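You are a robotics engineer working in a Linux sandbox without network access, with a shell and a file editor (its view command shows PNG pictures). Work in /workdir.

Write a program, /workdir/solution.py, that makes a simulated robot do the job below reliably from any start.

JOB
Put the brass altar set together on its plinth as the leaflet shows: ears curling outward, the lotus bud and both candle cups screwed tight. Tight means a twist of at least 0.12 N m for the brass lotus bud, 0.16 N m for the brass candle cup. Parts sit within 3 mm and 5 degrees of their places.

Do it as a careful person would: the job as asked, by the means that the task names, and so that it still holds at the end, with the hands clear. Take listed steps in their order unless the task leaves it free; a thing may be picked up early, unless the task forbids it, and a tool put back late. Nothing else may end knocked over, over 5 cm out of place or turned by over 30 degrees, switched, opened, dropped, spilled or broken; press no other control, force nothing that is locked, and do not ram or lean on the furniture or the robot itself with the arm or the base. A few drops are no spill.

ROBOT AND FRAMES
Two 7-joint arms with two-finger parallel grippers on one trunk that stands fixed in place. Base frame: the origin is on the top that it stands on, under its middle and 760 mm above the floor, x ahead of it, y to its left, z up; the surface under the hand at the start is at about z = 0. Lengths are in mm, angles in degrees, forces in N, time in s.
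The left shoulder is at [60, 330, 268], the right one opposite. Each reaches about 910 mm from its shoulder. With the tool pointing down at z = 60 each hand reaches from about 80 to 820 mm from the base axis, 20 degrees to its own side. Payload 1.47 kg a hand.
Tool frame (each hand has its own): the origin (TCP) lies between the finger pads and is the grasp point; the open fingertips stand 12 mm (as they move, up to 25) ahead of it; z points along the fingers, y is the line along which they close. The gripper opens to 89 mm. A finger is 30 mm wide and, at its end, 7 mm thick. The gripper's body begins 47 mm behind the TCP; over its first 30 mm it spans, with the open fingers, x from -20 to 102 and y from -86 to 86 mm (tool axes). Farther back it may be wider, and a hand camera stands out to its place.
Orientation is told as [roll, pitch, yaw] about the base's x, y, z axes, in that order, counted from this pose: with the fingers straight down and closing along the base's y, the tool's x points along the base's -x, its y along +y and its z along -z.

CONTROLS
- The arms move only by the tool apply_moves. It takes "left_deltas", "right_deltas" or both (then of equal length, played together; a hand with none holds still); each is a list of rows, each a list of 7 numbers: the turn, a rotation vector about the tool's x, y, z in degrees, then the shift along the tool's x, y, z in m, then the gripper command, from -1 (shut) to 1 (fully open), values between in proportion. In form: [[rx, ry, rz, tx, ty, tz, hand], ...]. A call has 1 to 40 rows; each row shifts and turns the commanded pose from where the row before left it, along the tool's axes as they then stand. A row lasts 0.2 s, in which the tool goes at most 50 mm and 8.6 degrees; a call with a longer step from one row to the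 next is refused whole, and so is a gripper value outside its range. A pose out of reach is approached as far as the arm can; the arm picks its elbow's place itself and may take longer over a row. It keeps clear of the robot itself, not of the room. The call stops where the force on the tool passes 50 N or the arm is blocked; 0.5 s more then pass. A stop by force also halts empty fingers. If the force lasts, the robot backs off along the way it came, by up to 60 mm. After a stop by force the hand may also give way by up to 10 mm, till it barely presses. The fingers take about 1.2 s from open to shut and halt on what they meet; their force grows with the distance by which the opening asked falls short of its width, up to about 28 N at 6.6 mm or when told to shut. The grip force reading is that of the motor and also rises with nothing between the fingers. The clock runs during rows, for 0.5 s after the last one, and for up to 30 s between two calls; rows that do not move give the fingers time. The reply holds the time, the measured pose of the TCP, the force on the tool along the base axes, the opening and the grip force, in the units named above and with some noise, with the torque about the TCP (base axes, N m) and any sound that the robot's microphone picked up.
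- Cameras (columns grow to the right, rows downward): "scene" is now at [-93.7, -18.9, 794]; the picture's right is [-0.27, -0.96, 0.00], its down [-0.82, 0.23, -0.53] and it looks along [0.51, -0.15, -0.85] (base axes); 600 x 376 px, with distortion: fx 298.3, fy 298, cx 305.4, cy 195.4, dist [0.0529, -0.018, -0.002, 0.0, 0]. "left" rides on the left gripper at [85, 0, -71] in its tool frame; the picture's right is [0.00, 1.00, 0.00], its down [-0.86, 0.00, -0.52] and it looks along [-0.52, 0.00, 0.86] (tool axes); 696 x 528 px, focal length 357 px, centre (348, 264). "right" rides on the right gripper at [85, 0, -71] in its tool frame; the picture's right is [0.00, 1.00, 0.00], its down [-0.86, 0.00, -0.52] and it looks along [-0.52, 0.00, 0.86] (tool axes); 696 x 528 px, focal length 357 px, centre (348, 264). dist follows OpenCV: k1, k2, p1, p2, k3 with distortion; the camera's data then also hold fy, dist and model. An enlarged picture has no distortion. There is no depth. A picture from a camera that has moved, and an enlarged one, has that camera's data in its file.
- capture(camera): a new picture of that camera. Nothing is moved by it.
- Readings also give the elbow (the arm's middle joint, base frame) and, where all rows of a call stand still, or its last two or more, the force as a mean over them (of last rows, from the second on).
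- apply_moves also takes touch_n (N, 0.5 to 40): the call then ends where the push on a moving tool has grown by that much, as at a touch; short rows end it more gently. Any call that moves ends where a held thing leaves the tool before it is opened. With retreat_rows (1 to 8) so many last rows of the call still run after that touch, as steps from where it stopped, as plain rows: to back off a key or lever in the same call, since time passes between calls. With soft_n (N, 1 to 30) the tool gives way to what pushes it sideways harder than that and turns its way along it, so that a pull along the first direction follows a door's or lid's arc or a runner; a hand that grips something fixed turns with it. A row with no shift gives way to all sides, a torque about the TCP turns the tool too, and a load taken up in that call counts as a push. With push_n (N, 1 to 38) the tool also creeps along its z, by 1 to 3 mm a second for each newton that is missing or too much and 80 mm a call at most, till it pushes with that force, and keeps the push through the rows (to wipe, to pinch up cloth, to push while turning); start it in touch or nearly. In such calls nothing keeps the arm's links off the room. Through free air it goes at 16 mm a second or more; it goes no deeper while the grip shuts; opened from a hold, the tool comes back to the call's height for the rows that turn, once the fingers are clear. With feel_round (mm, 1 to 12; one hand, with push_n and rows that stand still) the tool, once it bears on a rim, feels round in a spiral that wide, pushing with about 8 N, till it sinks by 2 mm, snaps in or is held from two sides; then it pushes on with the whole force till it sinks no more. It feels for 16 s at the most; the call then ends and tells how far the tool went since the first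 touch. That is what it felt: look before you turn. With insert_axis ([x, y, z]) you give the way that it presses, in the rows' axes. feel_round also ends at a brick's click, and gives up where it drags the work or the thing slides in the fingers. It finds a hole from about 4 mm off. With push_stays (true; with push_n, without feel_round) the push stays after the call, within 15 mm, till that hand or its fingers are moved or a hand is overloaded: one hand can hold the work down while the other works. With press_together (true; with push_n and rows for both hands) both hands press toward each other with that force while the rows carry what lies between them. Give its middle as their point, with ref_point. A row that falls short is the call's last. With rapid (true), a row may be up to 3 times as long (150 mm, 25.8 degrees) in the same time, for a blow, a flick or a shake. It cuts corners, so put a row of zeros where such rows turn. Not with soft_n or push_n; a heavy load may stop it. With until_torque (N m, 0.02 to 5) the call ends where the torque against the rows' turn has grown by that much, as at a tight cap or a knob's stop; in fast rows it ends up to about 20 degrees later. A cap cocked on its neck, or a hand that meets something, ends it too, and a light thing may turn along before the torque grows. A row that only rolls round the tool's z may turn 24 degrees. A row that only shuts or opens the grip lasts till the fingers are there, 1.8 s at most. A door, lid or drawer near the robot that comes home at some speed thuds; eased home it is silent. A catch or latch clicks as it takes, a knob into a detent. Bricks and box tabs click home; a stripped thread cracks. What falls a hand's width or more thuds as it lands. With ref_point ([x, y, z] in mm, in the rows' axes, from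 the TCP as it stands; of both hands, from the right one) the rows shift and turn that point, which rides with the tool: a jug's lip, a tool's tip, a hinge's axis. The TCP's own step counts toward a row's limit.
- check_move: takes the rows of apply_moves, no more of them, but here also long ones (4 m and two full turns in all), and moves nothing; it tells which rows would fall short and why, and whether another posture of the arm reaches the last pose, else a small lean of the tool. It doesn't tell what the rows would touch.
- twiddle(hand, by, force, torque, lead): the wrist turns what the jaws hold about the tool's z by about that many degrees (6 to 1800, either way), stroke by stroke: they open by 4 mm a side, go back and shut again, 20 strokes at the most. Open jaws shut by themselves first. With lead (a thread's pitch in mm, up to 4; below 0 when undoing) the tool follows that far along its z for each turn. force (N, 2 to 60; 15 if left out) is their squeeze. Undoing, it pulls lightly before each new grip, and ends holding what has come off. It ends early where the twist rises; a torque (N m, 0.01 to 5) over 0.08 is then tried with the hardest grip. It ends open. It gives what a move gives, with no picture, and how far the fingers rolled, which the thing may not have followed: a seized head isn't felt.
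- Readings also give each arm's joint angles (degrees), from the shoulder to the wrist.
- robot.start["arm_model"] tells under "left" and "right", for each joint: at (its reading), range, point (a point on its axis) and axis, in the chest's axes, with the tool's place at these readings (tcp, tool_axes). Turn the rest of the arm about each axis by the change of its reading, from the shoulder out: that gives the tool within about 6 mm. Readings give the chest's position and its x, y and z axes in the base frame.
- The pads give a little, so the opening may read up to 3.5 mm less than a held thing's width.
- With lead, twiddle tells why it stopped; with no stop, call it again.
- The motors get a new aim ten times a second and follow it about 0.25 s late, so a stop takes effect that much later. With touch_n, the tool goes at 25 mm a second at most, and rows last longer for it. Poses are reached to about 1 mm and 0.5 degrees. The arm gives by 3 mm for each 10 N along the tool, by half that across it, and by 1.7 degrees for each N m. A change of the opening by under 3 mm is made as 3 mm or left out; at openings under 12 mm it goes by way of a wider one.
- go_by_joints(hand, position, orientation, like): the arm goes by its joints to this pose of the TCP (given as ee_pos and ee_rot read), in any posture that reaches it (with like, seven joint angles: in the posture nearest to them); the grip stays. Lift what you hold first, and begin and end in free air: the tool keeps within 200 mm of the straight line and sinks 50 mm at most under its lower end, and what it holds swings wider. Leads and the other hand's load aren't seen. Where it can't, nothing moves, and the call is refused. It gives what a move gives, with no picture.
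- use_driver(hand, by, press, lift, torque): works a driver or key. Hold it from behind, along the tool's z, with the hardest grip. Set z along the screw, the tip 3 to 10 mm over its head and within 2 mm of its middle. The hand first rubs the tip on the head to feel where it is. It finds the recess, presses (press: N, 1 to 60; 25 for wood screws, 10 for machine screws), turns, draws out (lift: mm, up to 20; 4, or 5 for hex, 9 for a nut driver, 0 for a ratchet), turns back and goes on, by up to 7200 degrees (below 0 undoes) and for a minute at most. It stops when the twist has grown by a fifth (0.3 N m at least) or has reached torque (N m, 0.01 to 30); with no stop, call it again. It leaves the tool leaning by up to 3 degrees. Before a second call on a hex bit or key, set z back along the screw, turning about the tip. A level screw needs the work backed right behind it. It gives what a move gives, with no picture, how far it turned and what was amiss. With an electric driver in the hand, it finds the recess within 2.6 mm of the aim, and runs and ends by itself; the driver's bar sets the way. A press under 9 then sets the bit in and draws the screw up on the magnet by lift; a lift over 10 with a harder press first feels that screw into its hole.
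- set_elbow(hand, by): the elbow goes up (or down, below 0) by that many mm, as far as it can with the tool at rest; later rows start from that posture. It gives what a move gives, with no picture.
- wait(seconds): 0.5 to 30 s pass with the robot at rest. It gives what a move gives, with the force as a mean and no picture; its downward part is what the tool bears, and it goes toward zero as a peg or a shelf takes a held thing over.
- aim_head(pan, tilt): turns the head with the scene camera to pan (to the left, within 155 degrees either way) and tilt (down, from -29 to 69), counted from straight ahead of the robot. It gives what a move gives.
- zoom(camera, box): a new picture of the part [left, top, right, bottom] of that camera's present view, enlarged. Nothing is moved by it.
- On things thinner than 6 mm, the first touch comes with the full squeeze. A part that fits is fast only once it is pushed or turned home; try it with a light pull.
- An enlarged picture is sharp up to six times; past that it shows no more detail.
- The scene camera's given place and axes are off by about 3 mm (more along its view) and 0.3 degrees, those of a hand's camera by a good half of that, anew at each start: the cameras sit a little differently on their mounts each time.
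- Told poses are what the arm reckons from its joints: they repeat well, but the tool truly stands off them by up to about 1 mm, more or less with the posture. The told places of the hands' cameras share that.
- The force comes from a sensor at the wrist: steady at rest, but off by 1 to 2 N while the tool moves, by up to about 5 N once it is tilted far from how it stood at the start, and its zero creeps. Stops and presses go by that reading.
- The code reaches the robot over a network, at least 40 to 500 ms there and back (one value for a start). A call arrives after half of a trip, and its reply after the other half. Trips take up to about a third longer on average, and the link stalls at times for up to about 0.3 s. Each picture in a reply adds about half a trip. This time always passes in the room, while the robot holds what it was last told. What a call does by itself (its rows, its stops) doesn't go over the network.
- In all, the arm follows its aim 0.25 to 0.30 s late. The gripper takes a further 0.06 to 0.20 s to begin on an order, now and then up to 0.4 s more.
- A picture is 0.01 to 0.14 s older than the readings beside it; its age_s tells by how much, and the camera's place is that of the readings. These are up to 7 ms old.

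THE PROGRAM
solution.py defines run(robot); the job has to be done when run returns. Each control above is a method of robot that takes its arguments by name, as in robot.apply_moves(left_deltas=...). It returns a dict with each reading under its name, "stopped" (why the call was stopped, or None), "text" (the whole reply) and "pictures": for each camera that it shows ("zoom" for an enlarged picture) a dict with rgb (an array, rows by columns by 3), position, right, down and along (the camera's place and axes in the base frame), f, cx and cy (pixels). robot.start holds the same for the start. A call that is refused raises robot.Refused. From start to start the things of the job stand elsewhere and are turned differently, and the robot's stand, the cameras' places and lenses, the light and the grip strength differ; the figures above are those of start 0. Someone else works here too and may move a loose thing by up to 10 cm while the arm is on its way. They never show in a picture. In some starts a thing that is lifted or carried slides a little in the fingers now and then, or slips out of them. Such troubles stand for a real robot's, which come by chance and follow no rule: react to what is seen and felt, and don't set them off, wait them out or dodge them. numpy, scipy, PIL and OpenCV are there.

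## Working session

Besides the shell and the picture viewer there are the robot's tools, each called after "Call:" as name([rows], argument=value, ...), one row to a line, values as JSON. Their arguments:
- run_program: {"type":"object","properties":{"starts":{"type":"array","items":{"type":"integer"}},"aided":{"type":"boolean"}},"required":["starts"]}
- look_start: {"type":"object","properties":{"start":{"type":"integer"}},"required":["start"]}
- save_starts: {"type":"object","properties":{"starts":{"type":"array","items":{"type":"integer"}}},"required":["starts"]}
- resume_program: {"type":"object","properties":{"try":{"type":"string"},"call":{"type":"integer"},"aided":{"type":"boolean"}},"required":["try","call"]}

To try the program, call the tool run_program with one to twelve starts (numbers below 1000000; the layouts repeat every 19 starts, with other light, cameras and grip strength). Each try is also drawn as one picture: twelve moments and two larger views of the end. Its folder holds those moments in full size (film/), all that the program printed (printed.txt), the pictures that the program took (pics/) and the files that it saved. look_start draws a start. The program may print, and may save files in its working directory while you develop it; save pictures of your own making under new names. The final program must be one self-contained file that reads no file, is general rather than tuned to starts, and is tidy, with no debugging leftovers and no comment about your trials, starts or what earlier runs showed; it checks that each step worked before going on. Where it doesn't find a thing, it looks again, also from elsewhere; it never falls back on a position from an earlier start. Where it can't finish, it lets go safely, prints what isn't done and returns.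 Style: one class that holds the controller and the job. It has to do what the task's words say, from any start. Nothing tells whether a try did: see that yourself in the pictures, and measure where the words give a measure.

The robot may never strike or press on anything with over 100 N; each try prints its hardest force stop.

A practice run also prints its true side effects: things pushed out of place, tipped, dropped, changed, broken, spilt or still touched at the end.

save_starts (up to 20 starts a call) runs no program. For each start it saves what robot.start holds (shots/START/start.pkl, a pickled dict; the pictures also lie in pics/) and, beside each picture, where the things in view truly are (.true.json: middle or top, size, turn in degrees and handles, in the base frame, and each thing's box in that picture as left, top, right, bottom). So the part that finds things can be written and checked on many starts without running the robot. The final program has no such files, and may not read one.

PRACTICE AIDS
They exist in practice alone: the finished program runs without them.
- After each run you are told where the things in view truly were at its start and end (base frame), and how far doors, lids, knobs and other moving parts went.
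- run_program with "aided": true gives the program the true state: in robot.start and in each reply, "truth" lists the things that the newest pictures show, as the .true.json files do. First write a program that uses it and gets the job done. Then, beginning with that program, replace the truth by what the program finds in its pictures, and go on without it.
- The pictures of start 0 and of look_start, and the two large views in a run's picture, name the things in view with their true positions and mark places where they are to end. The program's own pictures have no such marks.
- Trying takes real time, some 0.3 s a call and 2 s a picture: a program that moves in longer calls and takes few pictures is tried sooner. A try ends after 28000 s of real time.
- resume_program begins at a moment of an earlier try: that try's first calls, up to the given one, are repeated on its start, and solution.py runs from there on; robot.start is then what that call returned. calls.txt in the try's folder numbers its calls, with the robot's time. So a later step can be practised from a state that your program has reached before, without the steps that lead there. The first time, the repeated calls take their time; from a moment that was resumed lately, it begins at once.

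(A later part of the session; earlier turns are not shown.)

```bash
cd /workdir && sed -n 1,480p src/p4_job.py
```

```text
# ---------------------------------------------------------------- the leaflet

def hold_of(band, width, tips, across=0, lean=66, cants=(0,)):
    """A way to hold a part: the height and width of a band of it, and the least height of the fingertips.

    The jaws may close across a lying part or along it, lean so far, and cant round the part's axis.
    """
    return Record(band=band, width=width, tips=tips, across=across, lean=lean, cants=cants)


HOLDS = {'candlestick': hold_of(103.5, 24, 79), 'censer': hold_of(85, 58, 78.5), 'ear': hold_of(36, 6, 30),
         'lid': hold_of(11, 58, 8.5), 'bud': hold_of(18, 25, 10), 'pan': hold_of(10, 58, 3.5),
         'cup': hold_of(30, 26, 21)}
LYING_HOLDS = {**HOLDS, 'candlestick': hold_of(59.5, 30, 25), 'censer': hold_of(89, 58, 77.5),
               'ear': hold_of(38, 14, -20), 'pan': hold_of(6, 58, 0)}
SHIFTING_HOLDS = {'candlestick': [hold_of(59.5, 30, 25, lean=36, cants=(0, -25, 25))],
                  'censer': [],
                  'bud': [HOLDS['bud'], hold_of(19.5, 39, 0, across=90)],
                  'cup': [HOLDS['cup'], hold_of(20, 40, 0, across=90)],
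                  'ear': [hold_of(30, 14, -20, lean=0), LYING_HOLDS['ear']]}

# The steps in their order: what each part sits on, its pose there, and how deep the two overlap.
SEATS = {name: Record(kind=name.split()[-1], host=host, pose=pose, depth=depth) for name, host, pose, depth in (
    ('first candlestick', 'plinth', shift(-120, 0, 25), 7),
    ('second candlestick', 'plinth', shift(120, 0, 25), 7),
    ('censer', 'plinth', shift(0, 0, 25), 7),
    ('first ear', 'censer', shift(56.6, 0, 49), 15),
    ('second ear', 'censer', turn(0, 0, 180) @ shift(56.6, 0, 49), 15),
    ('lid', 'censer', shift(0, 0, 86), 7),
    ('bud', 'lid', shift(0, 0, 34), 10.5),
    ('first pan', 'first candlestick', shift(0, 0, 105.8), 17),
    ('second pan', 'second candlestick', shift(0, 0, 105.8), 17),
    ('first cup', 'first candlestick', shift(0, 0, 110), 13),
    ('second cup', 'second candlestick', shift(0, 0, 110), 13))}

# The twist that counts as tight, and the length of thread that has to be screwed down.
THREADS = {'bud': Record(twist=0.12, length=6), 'cup': Record(twist=0.16, length=4.5)}

EAR_SLOTS = shift(25.7, 0, 6), shift(-39.3, 0, 6)
FINGER_ROOM = 12
CRUISE = 330
ATTEMPTS = 14
DEAREST = 170


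def symmetries(kind):
    """The turns that leave a thing looking the same."""
    count = 24 if kind in ROUND else 1 if kind == 'ear' else 2
    return [turn(0, 0, 360 * i / count) for i in range(count)]


def nearest_symmetric(thing, pose):
    """Of the poses in which a thing looks as it does, the one that is turned least from a pose."""
    return max((thing.pose @ spin for spin in symmetries(thing.kind)), key=lambda same: same[:3, 0] @ pose[:3, 0])


def top_grips(kind):
    """The tool's poses in a standing part's frame that hold it from straight above."""
    hold = HOLDS[kind]
    yaws = range(0, 360, 15 if kind in ROUND else 180)
    return [tool_pose((3 * (kind == 'ear'), 0, hold.tips + fingertip(hold.width)), yaw) for yaw in yaws]


def leaning_grips(thing, level, hold, left):
    """Grips with which a loose part can be taken and set down at a tilt; each has the part's pose then, and a cost."""
    tilt, band, skin = tilt_of(thing.pose), moved(thing.pose, (0, 0, hold.band)), hand_shape(hold.width).skin
    headings = [heading(thing.pose[:3, 2])] if 10 < tilt < 170 else range(0, 180 if left == tilt else 360, 20)
    offsets = np.linspace(-1, 1, 17) * np.clip(16 - 0.66 * (band[2] - level), 8, 14)
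    for toward in headings:
        righting = turn(0, 0, toward) @ turn(0, left - tilt, 0) @ turn(0, 0, -toward) @ shift(*-band)
        righting = raised(righting, -moved(righting @ thing.pose, thing.shape.points)[:, 2].min())
        for yaw, lean, cant in product((toward, toward + 180), range(-hold.lean, hold.lean + 1, 6), hold.cants):
            tool = thing.pose @ turn(0, 0, cant) @ inv(thing.pose) @ tool_pose(band, yaw + hold.across, lean)
            ends = [raised(tool, -level), righting @ tool]
            if ends[1][2, 2] > -0.38:
                continue
            cost = sum(3 * (1 - end[2, 2] ** 2) for end in ends) + abs(cant) / 3 + hold.across / 9
            if hold.width < np.ptp(thing.shape.points[:, 1]) - 2:  # the tips must also clear a wider belly
                ends.append(raised(inv(thing.pose) @ tool, 1.5 - hold.tips))
            depths = [(end[2, 3] + offsets * end[2, 0] - abs(end[2, :2]) @ (16, hold.width / 2 + 13) - 1.5)
                      / max(-end[2, 2], 0.1) for end in ends]
            depths = np.minimum(np.min(depths, 0), 14 - abs(offsets) / 10)
            grip = shift(offsets[depths.argmax()], 0, depths.max() - fingertip(hold.width))
            deep_enough = depths.max() > min(2, band[2] - level - 6)
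            if deep_enough and swept([end @ grip for end in ends[:2]], skin)[..., 2].min() > 1:
                yield Record(grip=inv(thing.pose) @ tool @ grip, width=hold.width, turned=righting @ thing.pose,
                             cost=cost + 40 / max(depths.max(), 4))


def righting_grips(thing, level, tilts=None):
    """Grips that stand a part up, or tip it so far that it falls onto its foot or its side; the best come first."""
    tilts = tilts or [0] + [left for left in (25, 45, 60, 75) if left < tilt_of(thing.pose) - 70]
    options = [option for left in tilts for option in leaning_grips(thing, level, LYING_HOLDS[thing.kind], left)]
    for option in options:
        option.cost += tilt_of(option.turned) / 2
    return sorted(options, key=lambda option: option.cost)


def shifting_grips(thing, level):
    """Grips that move a part as it stands or lies."""
    tilt = tilt_of(thing.pose)
    holds = [(HOLDS if tilt < 10 else LYING_HOLDS)[thing.kind]]
    if 10 < tilt < 170:
        holds = SHIFTING_HOLDS.get(thing.kind, holds)
    return [option for hold in holds for option in leaning_grips(thing, level, hold, tilt)]


# ---------------------------------------------------------------- the controller

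class AltarBuilder:
    """Controls both arms and does the job. A step that fails raises RuntimeError and is tried anew."""

    def __init__(self, robot):
        self.robot, self.state = robot, dict(robot.start)
        self.hands = [Record(name=name, arm=arm_of(robot.start['arm_model'][name], robot.start['chest position']),
                             lens=view_of(robot.start['pictures'][name], np.eye(4)), side=side, opening=88,
                             mounts=[], tone=None, correction=np.eye(4), calibrated=False)
                      for name, side in (('left', 1), ('right', -1))]
        self.hand = self.builder = self.hands[1]
        for hand, other in zip(self.hands, self.hands[::-1]):
            hand.posts = [(other.arm.points[0, :2], 112, 700), (hand.arm.points[0, :2], 60, 330),
                          ((0, 0), 42, 95), ((0, 0), 16, 900)]
        self.heights = np.zeros(CELLS, np.float32)
        self.things, self.built, self.begun, self.tight = [], {}, set(), set()
        self.held, self.trying, self.failures = None, None, []

    # ------------------------------------------------------------ moving

    def call(self, control, **arguments):
        reply = getattr(self.robot, control)(**arguments)
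        self.state.update(reply)
        return reply

    def reading(self, name):
        return np.array(self.state[f'{self.hand.name}_{name}'])

    def tool(self):
        pose = shift(*self.reading('ee_pos'))
        pose[:3, :3] = Rotation.from_euler('xyz', self.reading('ee_rot'), degrees=True).as_matrix()
        return pose @ turn(0, 180, 0)

    def rows(self, poses, pace, sweep):
        """The rows that lead through poses, at most pace mm and sweep degrees each."""
        rows = []
        for last, pose in zip([self.tool(), *poses], poses):
            change = inv(last) @ pose
            count = int(max(norm(change[:3, 3]) / pace, norm(turn_of(change)) / sweep)) + 1
            spin, step = turn_of(change) / count, change[:3, 3] / count / 1000
            rows += [[*spin, *step @ turn(*i * spin)[:3, :3]] for i in range(count)]
        return rows

    def deltas(self, rows):
        grip = self.hand.opening / 44.5 - 1
        return {f'{self.hand.name}_deltas': [[*map(float, row), grip] for row in rows]}

    def follow(self, poses, pace=45, sweep=8, **guard):
        """Moves the working hand through poses; tells whether a guard stopped it."""
        rows = self.rows(poses, pace, sweep) + [[0] * 6]
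        for first in range(0, len(rows), 40):
            stopped = self.call('apply_moves', **self.deltas(rows[first:first + 40]), **guard)['stopped']
            if self.held and ('left the tool' in str(stopped) or self.reading('opening') < self.held.width - 3.5):
                self.note_slip()
            if stopped and not guard:
                raise RuntimeError(stopped)
            if stopped:
                return True
        return False

    def note_slip(self):
        """Finds whether a part that slipped is gone or only cocked in the fingers, and ends the step."""
        self.call('apply_moves', **self.deltas([[0] * 6] * 6))
        kind, self.held.width, self.trying = self.held.thing.kind, round(float(self.reading('opening'))), None
        if self.held.width < 3:
            self.held = None
        raise RuntimeError(f'the {kind} slipped {"in" if self.held else "out of"} the fingers')

    def creep(self, goal, force=4):
        """Moves slowly to a pose; tells whether the hand touched something on the way."""
        return self.follow([goal], pace=5, sweep=3, touch_n=force)

    def settle(self, goal):
        """Creeps to a pose and corrects the place of the held part or the fingertips; tells whether it touched."""
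        point = self.held.local[:3, 3] if self.held else (0, 0, 20)
        touched = self.creep(goal)
        for _ in range(4):
            miss = moved(goal, point) - moved(self.tool(), point)
            if touched or norm(miss * (1, 1, 0.3 if self.held else 1.5)) < (0.35 if self.held else 0.9):
                break
            touched = self.creep(shift(*miss * 0.55) @ self.tool())
        return touched

    def open_to(self, opening):
        self.hand.opening = min(opening, 88)
        self.follow([])

    def jump(self, goal):
        """Goes to a high pose by the joints, which also brings the elbow up."""
        orientation = Rotation.from_matrix((goal @ turn(0, 180, 0))[:3, :3]).as_euler('xyz', degrees=True)
        stopped = self.call('go_by_joints', hand=self.hand.name, position=goal[:3, 3].tolist(),
                            orientation=orientation.tolist(), like=solve(self.hand.arm, [goal])[0][0].tolist())['stopped']
        if stopped:
            raise RuntimeError(stopped)

    def around_shoulder(self, azimuth, radius, z):
        return moved(shift(*self.hand.arm.points[0, :2], z) @ turn(0, 0, azimuth), (radius, 0, 0))

    def hub(self, pose):
        """A high pose in easy reach, near a pose and facing as it does."""
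        out = (pose[:3, 3] - self.hand.arm.points[0])[:2]
        roll = np.clip((heading(pose[:3, 1]) - 90 - heading(out)) % 360, 25, 335)
        return tool_pose(self.around_shoulder(heading(out), np.clip(norm(out), 280, 520), CRUISE), heading(out) + roll)

    def outer_points(self):
        """The skin of the working hand and of what it holds, in the tool frame, with room for that to sag."""
        skin = hand_shape(round(float(self.reading('opening')))).skin
        if not self.held:
            return skin
        load, up = moved(self.held.local, self.held.thing.shape.points[::3]), self.tool()[2, :3]
        arms, sag = load - (0, 0, 15), 12
        if tilt_of(self.tool() @ self.held.local) > 30:  # a lying part may swing down between the pads
            sag += norm(arms, axis=1).max() + (arms @ up).min()
        return np.vstack([skin, load, load - sag * up])

    def standing(self):
        return [thing for thing in self.things if not (self.held and thing is self.held.thing)]

    def beside(self, thing):
        return [other for other in self.standing() if other is not thing]

    def loose(self):
        return [thing for thing in self.standing() if not any(thing is other for other in self.built.values())]

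    def maps(self, without=None):
        return relief(self.heights, self.beside(without))

    def headroom(self, poses):
        """How far each pose has to rise to clear everything, and any loose thing that was moved under it.

        A tall thing is passed closely rather than overflown, as a part should not fall from high up.
        """
        points = swept(poses, self.outer_points())
        tallest = max([30] + [moved(thing.pose, thing.shape.points)[:, 2].max() for thing in self.loose()])
        _, close, _, wide = np.maximum(intrusion(self.maps(), points), tallest - points[..., 2].min(1))
        return np.where(wide > close + (170 if self.held else np.inf), close, wide) + 10

    def cruise(self, goal):
        """Rises, swings over everything as the joints would, and comes down to a pose as far as is clear."""
        goal = raised(goal, max(self.headroom([goal])[0], 0))
        pace = 25 if self.held else 45
        for _ in range(3):
            path = swing(self.hand.arm, self.reading('joint angles'), self.tool(), goal)
            heights = path[:, 2, 3]
            needed = np.minimum(ndimage.maximum_filter1d(heights + self.headroom(path), 3), CRUISE + 90)
            if self.held:  # a part is carried no higher than it has to be
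                heights[:] = np.maximum(np.minimum(heights, heights[0]), np.maximum.accumulate(needed))
            else:
                heights[:] = np.maximum(heights, needed.max())
            if heights[0] > self.tool()[2, 3] + 3:
                self.follow(path[:1], pace)
            if heights[0] < self.tool()[2, 3] + 12:
                self.follow([*path[1:], goal], pace)
            if norm((self.tool() - goal)[:3, 3]) < 12 and norm(turn_of(inv(goal) @ self.tool())) < 5:
                return
            open_space = self.around_shoulder(0, 420, self.tool()[2, 3] + 60)
            self.creep(shift(*50 * unit(open_space - self.tool()[:3, 3])) @ self.tool())
        raise RuntimeError('the arm fell short of a pose')

    def travel(self, goal):
        """Goes over a pose; on a long way an empty hand also takes up a good posture."""
        if not self.held and norm((goal - self.tool())[:2, 3]) > 130:
            self.cruise(self.hub(self.tool()))
            with suppress(self.robot.Refused):
                self.jump(self.hub(goal))
        self.cruise(goal)

    def approach(self, goal):
        """Goes over a pose and creeps straight down to it; tells whether the hand touched something."""
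        self.cruise(goal)
        over = raised(goal, (self.tool() - goal)[2, 3])
        if norm((over - self.tool())[:3, 3]) > 2:
            self.follow([over])
        return self.creep(goal, 4 if self.held else 5)

    def park(self):
        """Swings the working arm aside and stretches it, feeling its way, so that its elbow is out of the way too."""
        if self.tool()[2, 3] < CRUISE - 10:
            self.cruise(self.hub(self.tool()))
        azimuth = 60 * self.hand.side
        near, far = (tool_pose(self.around_shoulder(azimuth, radius, 420), azimuth + 180) for radius in (430, 560))
        self.jump(near)
        if self.creep(far, 6):
            self.follow([near])

    def by_rank(self):
        """The hand that builds, then the one that only fetches."""
        return sorted(self.hands, key=lambda hand: hand is not self.builder)

    def use(self, hand):
        """Makes a hand the working one, with the other out of its way."""
        if hand is not self.hand:
            self.park()
            self.hand = hand
        if not hand.calibrated:
            self.calibrate([])

    # ------------------------------------------------------------ seeing

    def look(self, at=None, half=0):
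        """A view of the working hand's camera; enlarged to half mm round a point, if one is given."""
        hand, tool = self.hand, self.tool()
        if at is None:
            picture = self.robot.capture(camera=hand.name)['pictures'][hand.name]
        else:
            hand.lens.pose = tool @ twist(np.mean(hand.mounts, 0))
            size = np.array(hand.lens.rgb.shape[1::-1])
            reach = size * np.clip(half * hand.lens.f / norm(at - hand.lens.pose[:3, 3]) / size[1], 1 / 12, 0.499)
            middle = np.clip(project(hand.lens, at), reach, size - reach)
            box = np.clip(np.r_[middle - reach, middle + reach], 0, np.r_[size, size])
            picture = self.robot.zoom(camera=hand.name, box=box.tolist())['pictures']['zoom']
        view = view_of(picture, hand.correction)
        mount = inv(tool) @ view.told
        hand.mounts.append(np.r_[mount[:3, 3], turn_of(mount)])
        view.hand, view.tone, view.tool = hand, hand.tone, view.told @ inv(twist(np.mean(hand.mounts, 0)))
        view.blinds = [Record(shape=hand_shape(round(float(self.reading('opening')))).fingers, pose=view.tool)]
        view.held = [thing_of(self.held.thing.kind, view.tool @ self.held.local)] if self.held else []
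        view.blind = silhouette(view, view.blinds + view.held, 8)
        view.blind[-30:] = True
        return view

    def sweep(self, hand, stations):
        """Views from high poses round a hand's shoulder, each given by azimuth, radius and lean."""
        self.hand, views = hand, []
        for azimuth, radius, lean in stations:
            azimuth *= hand.side
            with suppress(self.robot.Refused):
                self.jump(tool_pose(self.around_shoulder(azimuth, radius, 420), azimuth + 180, lean))
                views.append(self.look())
                views[-1].blind |= chain_mask(views[-1], [
                    arm_chain(other.arm, self.state[f'{other.name}_joint angles']) for other in self.hands])
        for view in views:
            view.tone = hand.tone = hand.tone or table_tone(views[:6])
            view.materials = materials(view, hand.tone)
        return views

    def calibrate(self, views):
        """Finds the true place of the working hand's camera by turning the hand over the plinth."""
        hand, at = self.hand, middle_of(self.built['plinth'])
        views = [view for view in views if view.hand is hand]
        facing = heading(at - hand.arm.points[0]) + 180
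        self.jump(self.hub(tool_pose(at, facing)))
        for z, roll in (270, -110), (270, 0), (270, 110), (160, 110), (160, 0), (160, -110):
            self.cruise(tool_pose((*at[:2], z), facing + roll))
            views.append(self.look(at + (0, 0, 16), 75))
        plinth = thing_of('plinth', self.built['plinth'].pose)
        for view in views:
            view.blinds = view.blinds + [thing for thing in self.things if thing.kind != 'plinth']
        hand.correction, hand.calibrated = fit_camera(views, [plinth]), True
        self.move_thing(self.built['plinth'], plinth.pose)

    def level_at(self, at):
        """The height of what a loose thing at a place rests on."""
        for thing in self.things:
            if thing.shape.material != 'brass':
                x, y, z = thing.shape.points.max(0)
                if (abs(moved(inv(thing.pose), (*at[:2], 0))[:2]) < (x, y)).all():
                    return z
        return 0

    def add(self, kind, pose, host=None):
        thing = thing_of(kind, pose)
        thing.host, thing.sure, thing.shifted = host, host is not None or len(look_alikes(kind)) == 1, False
        self.things.append(thing)
        return thing

    def move_thing(self, thing, pose):
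        """Notes a thing's new pose; what sits on it goes along."""
        for other in self.things:
            if other.host is thing:
                self.move_thing(other, pose @ inv(thing.pose) @ other.pose)
        thing.pose = pose

    def survey(self, attempt):
        """Looks the table over from above, from other places at each attempt, and finds all things anew."""
        builder, helper = self.by_rank()
        for self.hand in helper, builder:
            self.hand.opening = 88
            self.follow([raised(self.tool(), max(CRUISE + 70 - self.tool()[2, 3], 0))])
        self.park()
        first, last, radius = ((75, -30, 430), (60, -30, 400), (80, 75, 480))[attempt % 3]
        side_views = self.sweep(helper, [(azimuth, 430, -25) for azimuth in range(-70, last, 35)])
        self.park()
        views = self.sweep(builder, [(azimuth, radius, -25) for azimuth in range(first, -81, -30)]
                           + [(azimuth, radius - 70, 0) for azimuth in range(first - 135, first, 60)])
        self.find_things(side_views + views)
        self.heights = carve(side_views[:2] + views, self.things)
        for at, radius, _ in builder.posts[1:] + helper.posts[1:]:
            cv2.circle(self.heights, cell_of(at).astype(int).tolist(), int((radius + 45) / CELL), 0, -1)
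        if not builder.calibrated:
            self.calibrate(views)
        self.builder = min(self.hands, key=lambda hand: max(norm(middle_of(thing) - hand.arm.points[0]) for thing in self.things))

    def find_things(self, views):
        found = detect(views, [], ['plinth'], lambda at: 0)
        if not found:
            raise RuntimeError('the plinth is not in sight')
        for hand in self.by_rank():
            own, plinth = [view for view in views if view.hand is hand], thing_of('plinth', found[0].pose)
            if own:
                fit_camera(own, [plinth])
            if hand is self.builder:
                found[0].pose = plinth.pose
            for view in own:
                view.pose = found[0].pose @ inv(plinth.pose) @ view.pose
        before, self.things = self.built, []
        pose = nearest_symmetric(found[0], before.get('plinth', found[0]).pose)
        self.built = {'plinth': self.add('plinth', pose)}
        for name, seat in SEATS.items():
            if name in before and seat.host in self.built:
                thing = thing_of(seat.kind, pose @ inv(before['plinth'].pose) @ before[name].pose)
                share = support(views, thing, self.things)
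                if share is None or share > 0.3:
                    self.built[name] = self.add(seat.kind, thing.pose, self.built[seat.host])
        self.tight &= set(self.built)
        wanted = [seat.kind for name, seat in SEATS.items() if name not in self.built]
        for block in detect(views, self.things, ['block'], lambda at: 0):
            block = self.add('block', block.pose)
            ears = [thing_of('ear', block.pose @ flip @ slot) for flip in symmetries('block') for slot in EAR_SLOTS]
            shares = np.array([support(views, ear, []) or 0 for ear in ears])
            for i in shares.argmax(), shares.argmax() ^ 1:
                if shares[i] > 0.3 and 'ear' in wanted:
                    wanted.remove('ear')
                    self.add('ear', ears[i].pose, block)
        for thing in detect(views, self.things, wanted, self.level_at):
            self.add(thing.kind, thing.pose)

    def measure(self, thing, views, enough=0.55, keep=True):
        """Fits a standing thing to close views; tells whether it was where it should be."""
        if thing.host or thing.kind not in HOLDS:
            yaw = 0.01 if thing.kind in ROUND else 3
            result = Record(kind=thing.kind, **vars(fit(thing, views, self.beside(thing), (4, 4, 0.5, 0.1, 0.1, yaw))))
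        else:
            result = identify(views, thing, self.beside(thing), self.level_at(middle_of(thing)))
        if result.match >= enough and keep:
            thing.kind, thing.shape, thing.sure = result.kind, SHAPES[result.kind], True
            self.move_thing(thing, result.pose)
        return result.match >= enough

    def fit_held(self, trust=0.25):
        """Looks how the held part lies in the fingers; a part that slides also swings toward its heavy side."""
        thing = thing_of(self.held.thing.kind, self.tool() @ self.held.local)
        view = self.look(middle_of(thing), thing.shape.radius + 16)
        (thing,), view.held, pads = view.held, [], view.tool @ shift(0, 0, 15)
        lever = (middle_of(thing) - pads[:3, 3]) @ np.cross(pads[:3, 1], (0, 0, 1))
        by_edges = lies_flat(self.held.thing)  # an ear that is held so can swing, but has no room to slide
        swings = by_edges or thing.kind == 'candlestick'
        spread = 0.15 if thing.kind == 'ear' else 1, 0.5, 0.1, 0.05, 1.5 if swings else 0.1, 0.2
        results = [fit(thing, [view], self.standing(), spread, pads, (3, 2, 1, 1))]
        for drop in () if by_edges else range(-3, 33, 5):
            slid = thing_of(thing.kind, raised(pads @ turn(0, 0.03 * drop * lever, 0) @ inv(pads) @ thing.pose, -drop))
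            spread = 0.05 + abs(pads[2, 0]), 0.5, 2, 0.1, 0.3, 0.2
            results.append(fit(slid, [view], self.standing(), spread, pads, (5, 3, 2, 1, 1)))
        best = max(results, key=lambda result: result.match + result.ends + trust * (result is results[0]))
        if best.match > 0.55 and best.count >= 25:
            self.held.local = inv(view.tool) @ best.pose

    def lookout(self, at, facing, ahead=0, gap=55, lean=0):
        """The best pose from which the working hand looks down on a point, about toward one of the headings."""
        choices = list(product(range(0, 360, 15), (0, 30), (-60, -30, 0, 30, 60), (0, 110)))
        yaws, leans, offsets, rise = np.transpose(choices)
        points = self.outer_points()
        poses = np.array([tool_pose(at, *choice[:2]) @ shift(-choice[2], 0, -gap - points[:, 2].max())
                          for choice in choices])
        rise = np.maximum(self.headroom(poses), rise)
        poses[:, 2, 3] += rise
        costs = (self.effort(self.hand, poses, points, self.maps())
                 + rise / 20 + abs(offsets - ahead) / 10 + abs(leans - lean) / 4
                 + np.min([abs((yaws - yaw + 180) % 360 - 180) for yaw in facing], 0) / 12)
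        if np.isinf(costs.min()):
```

```bash
cd /workdir && sed -n 481,940p src/p4_job.py
```

```text
            raise RuntimeError('a place cannot be looked at from close by')
        return poses[costs.argmin()]

    def search(self, thing):
        """Looks from high up for a thing that was moved."""
        across = heading(thing.pose[:3, 1] * np.sign(thing.pose[:3, 1] @ (self.hand.arm.points[0] - middle_of(thing))))
        self.cruise(self.hub(tool_pose(middle_of(thing), across)))
        view = self.look()
        view.materials = materials(view, self.hand.tone)
        around = np.zeros(view.blind.shape, np.uint8)
        fill(around, project(view, middle_of(thing) + ring(thing.shape.radius + 130, 0)))
        view.blind |= around == 0
        found = detect([view], self.beside(thing), [thing.kind], lambda at: 0)
        if not found:
            raise RuntimeError(f'the {thing.kind} is not where it was')
        thing.kind, thing.shape, thing.sure = found[0].kind, found[0].shape, len(look_alikes(thing.kind)) == 1
        self.move_thing(thing, found[0].pose if thing.kind in HOLDS else nearest_symmetric(found[0], thing.pose))

    def examine(self, thing, at=None, facing=None):
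        """Measures a thing from close above a point of it, following it if it was moved; gives the view."""
        at = np.r_[thing.shape.middle[:2], thing.shape.points[:, 2].max()] if at is None else at
        for _ in range(3):
            point = moved(thing.pose, at) if tilt_of(thing.pose) < 10 else middle_of(thing)
            if thing.kind == 'ear' and thing.host:
                facing = heading(thing.pose[:3, 1]), heading(-thing.pose[:3, 1])
            flat = thing.kind == 'plinth'
            self.trying = self.lookout(point, facing or [heading(self.hand.arm.points[0] - point)], 60 * flat)
            self.travel(self.trying)
            view = self.look(point, 85) if flat else self.look(middle_of(thing), thing.shape.radius * 0.8 + 14)
            if self.measure(thing, [view]):
                return view
            self.failures.append(self.trying)
            base = thing
            while base.host:
                base = base.host
            self.search(base)
        raise RuntimeError(f'the {thing.kind} cannot be made out')

    # ------------------------------------------------------------ planning

    def effort(self, hand, poses, points, maps):
        """The cost of tool poses: strain, crowding, and nearness to poses that failed before."""
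        poses = np.asarray(poses)
        costs = strain(hand.arm, poses)
        fine = np.isfinite(costs)
        if fine.any():
            costs[fine] += crowding(maps, hand.posts, swept(poses[fine], points))
        for failed in self.failures:
            costs += 8 * (norm((poses - failed)[:, :3] * (1, 1, 1, 0.015), axis=(1, 2)) < 0.7)
        return costs

    def plan(self, thing, options, goals):
        """The cheapest hand, grip and goal for a thing; goals gives an option's poses for it and their costs."""
        maps = self.maps(thing)
        best = Record(cost=DEAREST)
        for hand, width in product(self.by_rank(), sorted({option.width for option in options})):
            skin = np.vstack([hand_shape(width + room).skin for room in (0, FINGER_ROOM)])
            alike = [option for option in options if option.width == width]
            taking = self.effort(hand, [thing.pose @ option.grip for option in alike], skin, maps)
            taking += 40 * (hand is not self.builder)
            costs = np.where(taking < 110, taking, np.inf) + [option.cost for option in alike]
            for i in np.argsort(costs)[:24]:
                if costs[i] < best.cost:
                    poses, extra = goals(alike[i])
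                    totals = costs[i] + extra + self.effort(hand, poses @ alike[i].grip, skin, maps)
                    if totals.min() < best.cost:
                        best = Record(cost=totals.min(), hand=hand, grip=alike[i].grip, width=width,
                                      goal=poses[totals.argmin()], awkward=taking[i] > 36)
        return best if best.cost < DEAREST else None

    def plan_seating(self, thing, seat):
        """Plans to take a part straight to its seat."""
        if tilt_of(thing.pose) < 10:
            options = [Record(grip=grip, width=HOLDS[thing.kind].width, cost=0) for grip in top_grips(thing.kind)]
        else:
            options = righting_grips(thing, self.level_at(middle_of(thing)))
        places = np.array([self.built[seat.host].pose @ seat.pose @ spin for spin in symmetries(thing.kind)])
        return self.plan(thing, options, lambda _: (places, norm(turn_of(inv(thing.pose) @ places), axis=1) / 200))

    def free_places(self, thing, maps):
        """Frames on free spots of the table in easy reach, and their costs for a thing."""
        shoulder = shift(*self.builder.arm.points[0, :2], 0)
        spots = np.array([moved(shoulder @ turn(0, 0, azimuth), (radius, 0, 0))
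                          for azimuth in range(-70, 71, 5) for radius in range(290, 561, 30)])
        room = ndimage.distance_transform_edt(maps[0] == 0)[tuple(cell_of(spots).astype(int).T[::-1])] * CELL
        costs = norm(spots - middle_of(thing), axis=1) / 80 + np.maximum(thing.shape.radius + 50 - room, 0) / 3
        chosen = []
        for i in np.argsort(costs):
            if len(chosen) < 10 and all(norm(spots[i] - spots[j]) > 65 for j in chosen):
                chosen.append(i)
        costs[room < thing.shape.radius + 10] = np.inf
        places = np.array([shift(*spots[i]) @ turn(0, 0, yaw) for i in chosen for yaw in range(0, 360, 20)])
        return places, np.repeat(costs[chosen], 18) + norm(turn_of(places), axis=1) / 100

    def plan_standing(self, thing, tilts=None):
        """Plans to stand a part on a free spot."""
        places, extra = self.free_places(thing, self.maps(thing))
        options = righting_grips(thing, self.level_at(middle_of(thing)), tilts)
        return self.plan(thing, options, lambda option: (places @ option.turned, extra))

    def plan_shifting(self, thing, least=0):
        """Plans to move a part some least way to a free spot, turned so that it can be stood up there."""
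        maps, level = self.maps(thing), self.level_at(middle_of(thing))
        places, extra = self.free_places(thing, maps)
        poses = places @ shift(*-middle_of(thing)[:2], -level) @ thing.pose
        extra[norm(places[:, :2, 3] - middle_of(thing)[:2], axis=1) < least] = np.inf
        if tilt_of(thing.pose) > 10:
            then = [self.effort(self.builder, poses @ option.grip, hand_shape(option.width + FINGER_ROOM).skin, maps)
                    for option in righting_grips(thing, level)[:3]]
            extra += np.min(then + [np.full(len(poses), 60)], 0)
        return self.plan(thing, shifting_grips(thing, level), lambda _: (poses, extra))

    def plan_next(self, thing, seat):
        """The next move of a part, and whether it leads to its seat: a part may be shifted and stood up first."""
        lying = tilt_of(thing.pose) > 10
        ready = not lying or thing.kind == 'ear'  # an ear cannot stand by itself
        direct = self.plan_seating(thing, seat) if ready else self.plan_standing(thing)
        if direct and (thing.shifted or not direct.awkward) or thing.host:
            return direct, ready
        if thing.kind == 'ear' and thing.shifted:  # with its other face up, the hand leans the other way at the seat
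            thing.shifted = False
            return self.plan_standing(thing, [-14]), False
        shifting = self.plan_shifting(thing)
        if not shifting or direct and lying and shifting.awkward:
            return direct, ready
        thing.shifted = True
        return shifting, False

    def blockers(self, thing):
        """The loose parts round a thing that can be moved away, nearest first."""
        def gap(other):
            return norm(middle_of(other) - middle_of(thing)) - other.shape.radius - thing.shape.radius

        parts = [other for other in self.beside(thing) if other.kind in HOLDS and not (other.host or other.shifted)]
        return sorted((other for other in parts if gap(other) < 50), key=gap)

    # ------------------------------------------------------------ handling

    def reach_for(self, thing, plan, view):
        """Brings the open fingers round a thing, and looks once more that it is between them."""
        self.open_to(plan.width + FINGER_ROOM)
        if self.approach(raised(thing.pose @ plan.grip, 6)):
            return False
        near = self.look(middle_of(thing), thing.shape.radius * 0.8 + 10)
        spread = np.minimum(resting_spread(thing), (2, 2, 0.3, 0.1, 0.1, 2))
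        close = fit(thing, [near], self.beside(thing), spread, reaches=(3, 2, 1))
        if close.match < 0.45 and close.count > 15:
            return False
        if not lies_flat(thing):
            thing.pose = fit(thing, [view, near], self.beside(thing), spread, reaches=(2, 1, 1)).pose
            return not self.settle(thing.pose @ plan.grip)
        thing.pose = close.pose
        if not self.settle(raised(thing.pose @ plan.grip, 3)):  # a flat thing is taken right at the table top
            self.creep(raised(self.tool(), -9), 3)
        self.follow([raised(self.tool(), 0.7)])
        return (self.tool() - thing.pose @ plan.grip)[2, 3] < 2

    def grip(self, thing, width):
        self.open_to(0)
        if abs(self.reading('opening') - width) > 3:
            raise RuntimeError(f'the fingers missed the {thing.kind}')

    def pick(self, thing, plan):
        self.grip(thing, plan.width)
        local = inv(self.tool()) @ thing.pose
        local[1, 3] -= moved(local, plan.grip[:3, 3])[1]
        self.held = Record(thing=thing, local=local, width=plan.width, slot=thing.host and thing.pose)
        thing.host = None
        self.follow([raised(self.tool(), 22)], pace=4)

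    def set_down(self, goal):
        """Lowers the held part to a pose in which it rests, and lets go of it."""
        thing, width = self.held.thing, self.held.width
        self.cruise(goal @ inv(self.held.local))
        self.fit_held()
        pose = goal @ inv(self.held.local)
        if not (self.approach(raised(pose, 20)) or self.creep(raised(pose, -20), 3)):
            raise RuntimeError(f'the {thing.kind} did not meet the table')
        thing.pose, self.held = goal, None
        self.open_to(width + FINGER_ROOM)

    def hover(self, seat, plan, doubtful):
        """Brings the held part just over its seat, measuring both; gives the part's place on its host."""
        thing, host = self.held.thing, self.built[seat.host]
        entry = seat.pose[:3, 3] + (0, 0, seat.depth)
        across = heading(self.built['plinth'].pose[:3, 1])
        facing = [heading((plan.goal @ plan.grip)[:3, 1]) - 90] if seat.host == 'plinth' else [across, across + 180]
        places = np.array([seat.pose @ spin for spin in symmetries(thing.kind)])
        for attempt in range(4):
            view = self.examine(host, entry, facing)
            self.fit_held(0.03 if doubtful or attempt else 0.25)
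            poses = host.pose @ places @ inv(self.held.local)
            costs = self.effort(self.hand, poses, hand_shape(plan.width + FINGER_ROOM).skin, self.maps())
            best = np.argmin(costs + norm(turn_of(inv(self.tool()) @ poses), axis=1) / 60)
            self.trying, self.held.weight = poses[best], -self.reading('wrist_force')[2]
            if costs[best] > 120:
                raise RuntimeError(f'the seat of the {thing.kind} is out of reach')
            touched = self.approach(raised(poses[best], seat.depth + 12))
            near = self.look(moved(host.pose, entry if seat.host == 'plinth' else (entry + host.shape.middle) / 2), 75)
            if not touched and self.measure(host, [near], 0.4, False) and self.measure(host, [view, near]):
                return places[best]
            self.withdraw(15)
        raise RuntimeError(f'the {thing.kind} cannot be brought over its seat')

    def withdraw(self, by):
        """Lifts the held part slowly; a part that is wedged is let straighten itself first."""
        self.follow([raised(self.tool(), 3)], pace=1.5)
        if -self.reading('wrist_force')[2] > self.held.weight + 1.3:
            self.follow([raised(self.tool(), -3)], pace=1.5)
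            kind, width, self.held = self.held.thing.kind, self.held.width, None
            self.open_to(width + FINGER_ROOM)
            raise RuntimeError(f'the {kind} was wedged in its seat')
        self.follow([raised(self.tool(), by)], pace=3)

    def insert(self, name, plan):
        """Puts the held part into its seat, feeling for it if need be, and checks by touch that it is down."""
        seat, thing = SEATS[name], self.held.thing
        host, rest = self.built[seat.host], THREADS[thing.kind].length if thing.kind in THREADS else 0
        entered, down = rest + 0.6 * (seat.depth - rest), rest + max(2, (seat.depth - rest) / 3)

        def height():
            return (self.tool() @ self.held.local - host.pose @ seat.pose)[2, 3]

        for attempt in range(5):
            place = self.hover(seat, plan, attempt > 0)
            if not self.settle(raised(host.pose @ place @ inv(self.held.local), seat.depth + 3)):
                self.creep(raised(self.tool(), rest - 4 - height()), 3.5)
            if attempt and entered < height() < seat.depth + 3:
                self.call('apply_moves', **self.deltas([[0] * 6] * 3), push_n=5, feel_round=1 + attempt,
                          insert_axis=(-self.tool()[2, :3]).tolist())
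            if height() < entered and self.creep(raised(self.tool(), rest - 6 - height()), 6) and height() < down:
                self.built[name], thing.host, thing.pose, self.held = thing, host, host.pose @ place, None
                return
            self.withdraw(max(seat.depth + 2 - height(), 2))
        raise RuntimeError(f'the {thing.kind} does not go into its seat')

    def stroke(self, thing, final):
        """Turns a part on its stud, pressing it down so that its base cannot spin; gives the twist it took."""
        width = HOLDS[thing.kind].width
        back = -140 - self.reading('joint angles')[6]
        self.follow([self.tool() @ turn(0, 0, back * share) for share in (1 / 3, 2 / 3, 1)], sweep=23)
        grips = [thing.pose @ grip for grip in top_grips(thing.kind)]
        if self.settle(max(grips, key=lambda grip: grip[:3, 0] @ self.tool()[:3, 0])):
            raise RuntimeError(f'the {thing.kind} is not where it was')
        self.grip(thing, width)
        height, zero, twists = self.tool()[2, 3], self.reading('wrist_torque')[2], []
        for push in range(9, 20) if final else [7]:
            rows = [[0, 0, 2, 0, 0, 0]] * 5 if final else [[0] * 6] + [[0, 0, 23, 0, 0, 0]] * 12
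            self.call('apply_moves', **self.deltas(rows), push_n=push)
            twists.append(self.reading('wrist_torque')[2] - zero)
            if self.tool()[2, 3] < height - 4:  # the fingers slide down the part
                break
        self.call('apply_moves', **self.deltas([[0] * 6] * 4), push_n=1)
        self.open_to(width + FINGER_ROOM)
        return np.mean(sorted(twists)[-3:])

    def screw(self, name):
        """Runs a part down its thread till it resists, then tightens it with a growing push."""
        thing, twist_felt = self.built[name], 0
        for _ in range(18):
            final = twist_felt > 0.045
            twist_felt = self.stroke(thing, final)
            if final and twist_felt >= THREADS[thing.kind].twist + 0.04:
                self.tight.add(name)
                return
        raise RuntimeError(f'the {name} does not get tight')

    # ------------------------------------------------------------ the job

    def choose(self, kind):
        """The loose thing that most likely is a part of this kind."""
        found = [thing for thing in self.loose() if thing.kind == kind or thing.kind in look_alikes(kind) and not thing.sure]
        if not found:
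            raise RuntimeError(f'no {kind} is in sight')
        return min(found, key=lambda thing: (
            thing.kind != kind, sum(norm(pose[:2, 3] - middle_of(thing)[:2]) < 40 for pose in self.failures),
            not thing.sure))

    def take(self, thing, plan, view):
        """Picks a thing up as planned; tells whether it was still there."""
        self.trying = thing.pose @ plan.grip
        if plan.hand is not self.hand:
            self.use(plan.hand)
            self.travel(self.trying)
        if not self.reach_for(thing, plan, view):
            self.failures.append(self.trying)
            return False
        self.pick(thing, plan)
        self.trying = plan.goal @ plan.grip
        return True

    def drag(self, thing):
        """Draws a flat thing out into the open under the shut fingertips; tells whether that could be done."""
        maps, points = self.maps(thing), moved(thing.pose, thing.shape.points)
        room = ndimage.distance_transform_edt(maps[0] <= self.level_at(middle_of(thing)) + 1)
        pulls = [np.linspace((0, 0, 0), end, 7)[1:] for end in ring(35, 0)]
        pull = max(pulls, key=lambda way: np.log(sample(room, cell_of(way[:, None] + points)) + 0.1).sum())[-1]
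        poses = np.array([tool_pose(moved(thing.pose, (0, 0, along)), yaw) @ shift(offset, 0, -3 - fingertip(0))
                          for along, yaw, offset in product((40, 30), range(0, 360, 15), (0, -9, 9))])
        costs = sum(self.effort(self.hand, end @ poses, hand_shape(0).skin, maps) for end in (np.eye(4), shift(*pull)))
        if costs.min() > DEAREST:
            return False
        self.open_to(0)
        self.approach(raised(poses[costs.argmin()], -5))
        if (self.tool() - poses[costs.argmin()])[2, 3] > 3:
            self.failures.append(poses[costs.argmin()])
        else:
            self.call('apply_moves', **self.deltas(self.rows([shift(*pull) @ self.tool()], 3, 1)), push_n=4)
        self.follow([raised(self.tool(), 15)], pace=5)
        return True

    def make_room(self, thing):
        """Frees a part that cannot be gripped, by moving a neighbour or the part itself."""
        for other in self.blockers(thing):
            view, other.shifted = self.examine(other), True
            plan = self.plan_shifting(other, 100)
            if plan and self.take(other, plan, view):
                self.set_down(plan.goal)
                return
        if not (lies_flat(thing) and self.drag(thing)):
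            self.failures.append(shift(*middle_of(thing)))
            raise RuntimeError(f'the {thing.kind} cannot be gripped where it lies')

    def mount(self, name):
        """Brings a part to its seat, first standing it up within reach if need be."""
        seat = SEATS[name]
        for _ in range(10):
            thing = self.choose(seat.kind)
            self.use(self.builder)
            view = self.examine(thing)
            if thing.kind != seat.kind:
                continue
            plan, to_seat = self.plan_next(thing, seat)
            if not plan:
                self.make_room(thing)
            elif self.take(thing, plan, view):
                if to_seat:
                    self.begun.add(name)
                    self.insert(name, plan)
                    self.open_to(plan.width + FINGER_ROOM)
                    return
                self.set_down(plan.goal)
        raise RuntimeError(f'the {seat.kind} does not stay where it can be taken')

    def look_at_seat(self, name):
        """Looks whether a part that was lost on its way has fallen into its seat."""
        seat = SEATS[name]
        host = self.built[seat.host]
        self.use(self.builder)
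        thing = self.add(seat.kind, host.pose @ seat.pose, host)
        across = heading(self.built['plinth'].pose[:3, 1])
        self.travel(self.lookout(middle_of(thing), [across, across + 180], gap=90, lean=30))
        view = self.look(middle_of(thing), thing.shape.radius + 15)
        if fit(thing, [view], self.beside(thing), (1, 1, 4 if seat.kind in THREADS else 1, 0.5, 0.5, 0.5)).match > 0.6:
            self.built[name] = thing
        else:
            self.things = self.beside(thing)

    def return_to(self, name):
        """Brings the fingers round a part that is in its seat."""
        thing, seat = self.built[name], SEATS[name]
        self.use(self.builder)
        self.examine(self.built['plinth'], moved(inv(self.built['plinth'].pose), middle_of(thing)) * (1, 1, 0.3))
        plan = self.plan_seating(thing, seat)
        if not plan or plan.hand is not self.hand:
            raise RuntimeError(f'the {name} is out of reach')
        self.open_to(plan.width + FINGER_ROOM)
        if self.approach(raised(thing.pose @ plan.grip, 4)):
            raise RuntimeError(f'the {name} is not where it was')

    def step(self, name):
        """Does one step of the leaflet, or what is left of it."""
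        screwed = SEATS[name].kind in THREADS
        if name in self.begun and name not in self.built:
            self.begun.remove(name)
            self.look_at_seat(name)
        if name not in self.built:
            self.mount(name)
        elif screwed:
            self.return_to(name)
        if screwed:
            self.screw(name)
        self.trying = None

    def inspect(self):
        """Looks at the finished set from both sides; gives the parts that are not in their places."""
        plinth, views, faults = self.built['plinth'], [], []
        self.open_to(88)
        for side in (1, -1):
            at = moved(plinth.pose, (0, 0, 110))
            self.travel(self.lookout(at, [heading(side * plinth.pose[:3, 1])], 30, 190, 30))
            views.append(self.look(at, 145))
        seen = {'plinth': fit(plinth, views, self.beside(plinth), (3, 3, 1, 0.1, 0.1, 1)).pose}
        for name, seat in SEATS.items():
            thing = self.built[name]
            result = fit(thing, views, self.beside(thing), (3, 3, 3, 0.3, 0.3, 0.01 if thing.kind in ROUND else 1))
            seen[name] = result.pose
            miss = moved(seen[name] - seen[seat.host] @ seat.pose, thing.shape.middle)
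            if result.match < 0.35 or abs(miss).max() > 4:  # 3 mm are allowed, and the cameras err by 1
                faults.append(name)
        return faults

    def put_aside(self):
        """Puts an ear back into its slot, or sets a part down on a free spot, the way up that it is held."""
        if self.held.slot is not None:
            self.set_down(self.held.slot)
            return
        thing, maps = self.held.thing, self.maps()
        thing.pose = self.tool() @ self.held.local
        places, costs = self.free_places(thing, maps)
        goals = places @ resting(thing.kind, turn_of(thing.pose), 0, (0, 0, 0))
        self.set_down(goals[np.argmin(costs + self.effort(self.hand, goals @ inv(self.held.local),
                                                          hand_shape(self.held.width + FINGER_ROOM).skin, maps))])

    def let_go(self):
        """Sets down what the working hand still holds, opens it and lifts it clear."""
        with suppress(RuntimeError, self.robot.Refused):
            if self.held:
                self.put_aside()
        with suppress(RuntimeError, self.robot.Refused):
            if self.held:
                self.creep(raised(self.tool(), -self.tool()[2, 3]))
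        self.held = None
        with suppress(RuntimeError, self.robot.Refused):
            if self.hand.opening == 0:
                self.open_to(float(self.reading('opening')) + FINGER_ROOM)
            self.cruise(self.hub(self.tool()))

    def unfinished(self):
        return [name for name, seat in SEATS.items()
                if name not in self.built or seat.kind in THREADS and name not in self.tight]

    def run(self):
        faults = []
        for attempt in range(ATTEMPTS):
            try:
                self.survey(attempt)
                for name in self.unfinished():
                    self.step(name)
                earlier, faults = faults, self.inspect()
                if faults in ([], earlier):
                    break
            except (RuntimeError, self.robot.Refused) as trouble:
                print(f'Trouble: {trouble}.')
                if self.trying is not None:
                    self.failures.append(self.trying)
                self.let_go()
        with suppress(RuntimeError, self.robot.Refused):
            self.park()
        left = self.unfinished() or faults
        print(f'Not done: {", ".join(left)}.' if left else 'The altar set is put together.')


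def run(robot):
    AltarBuilder(robot).run()
```

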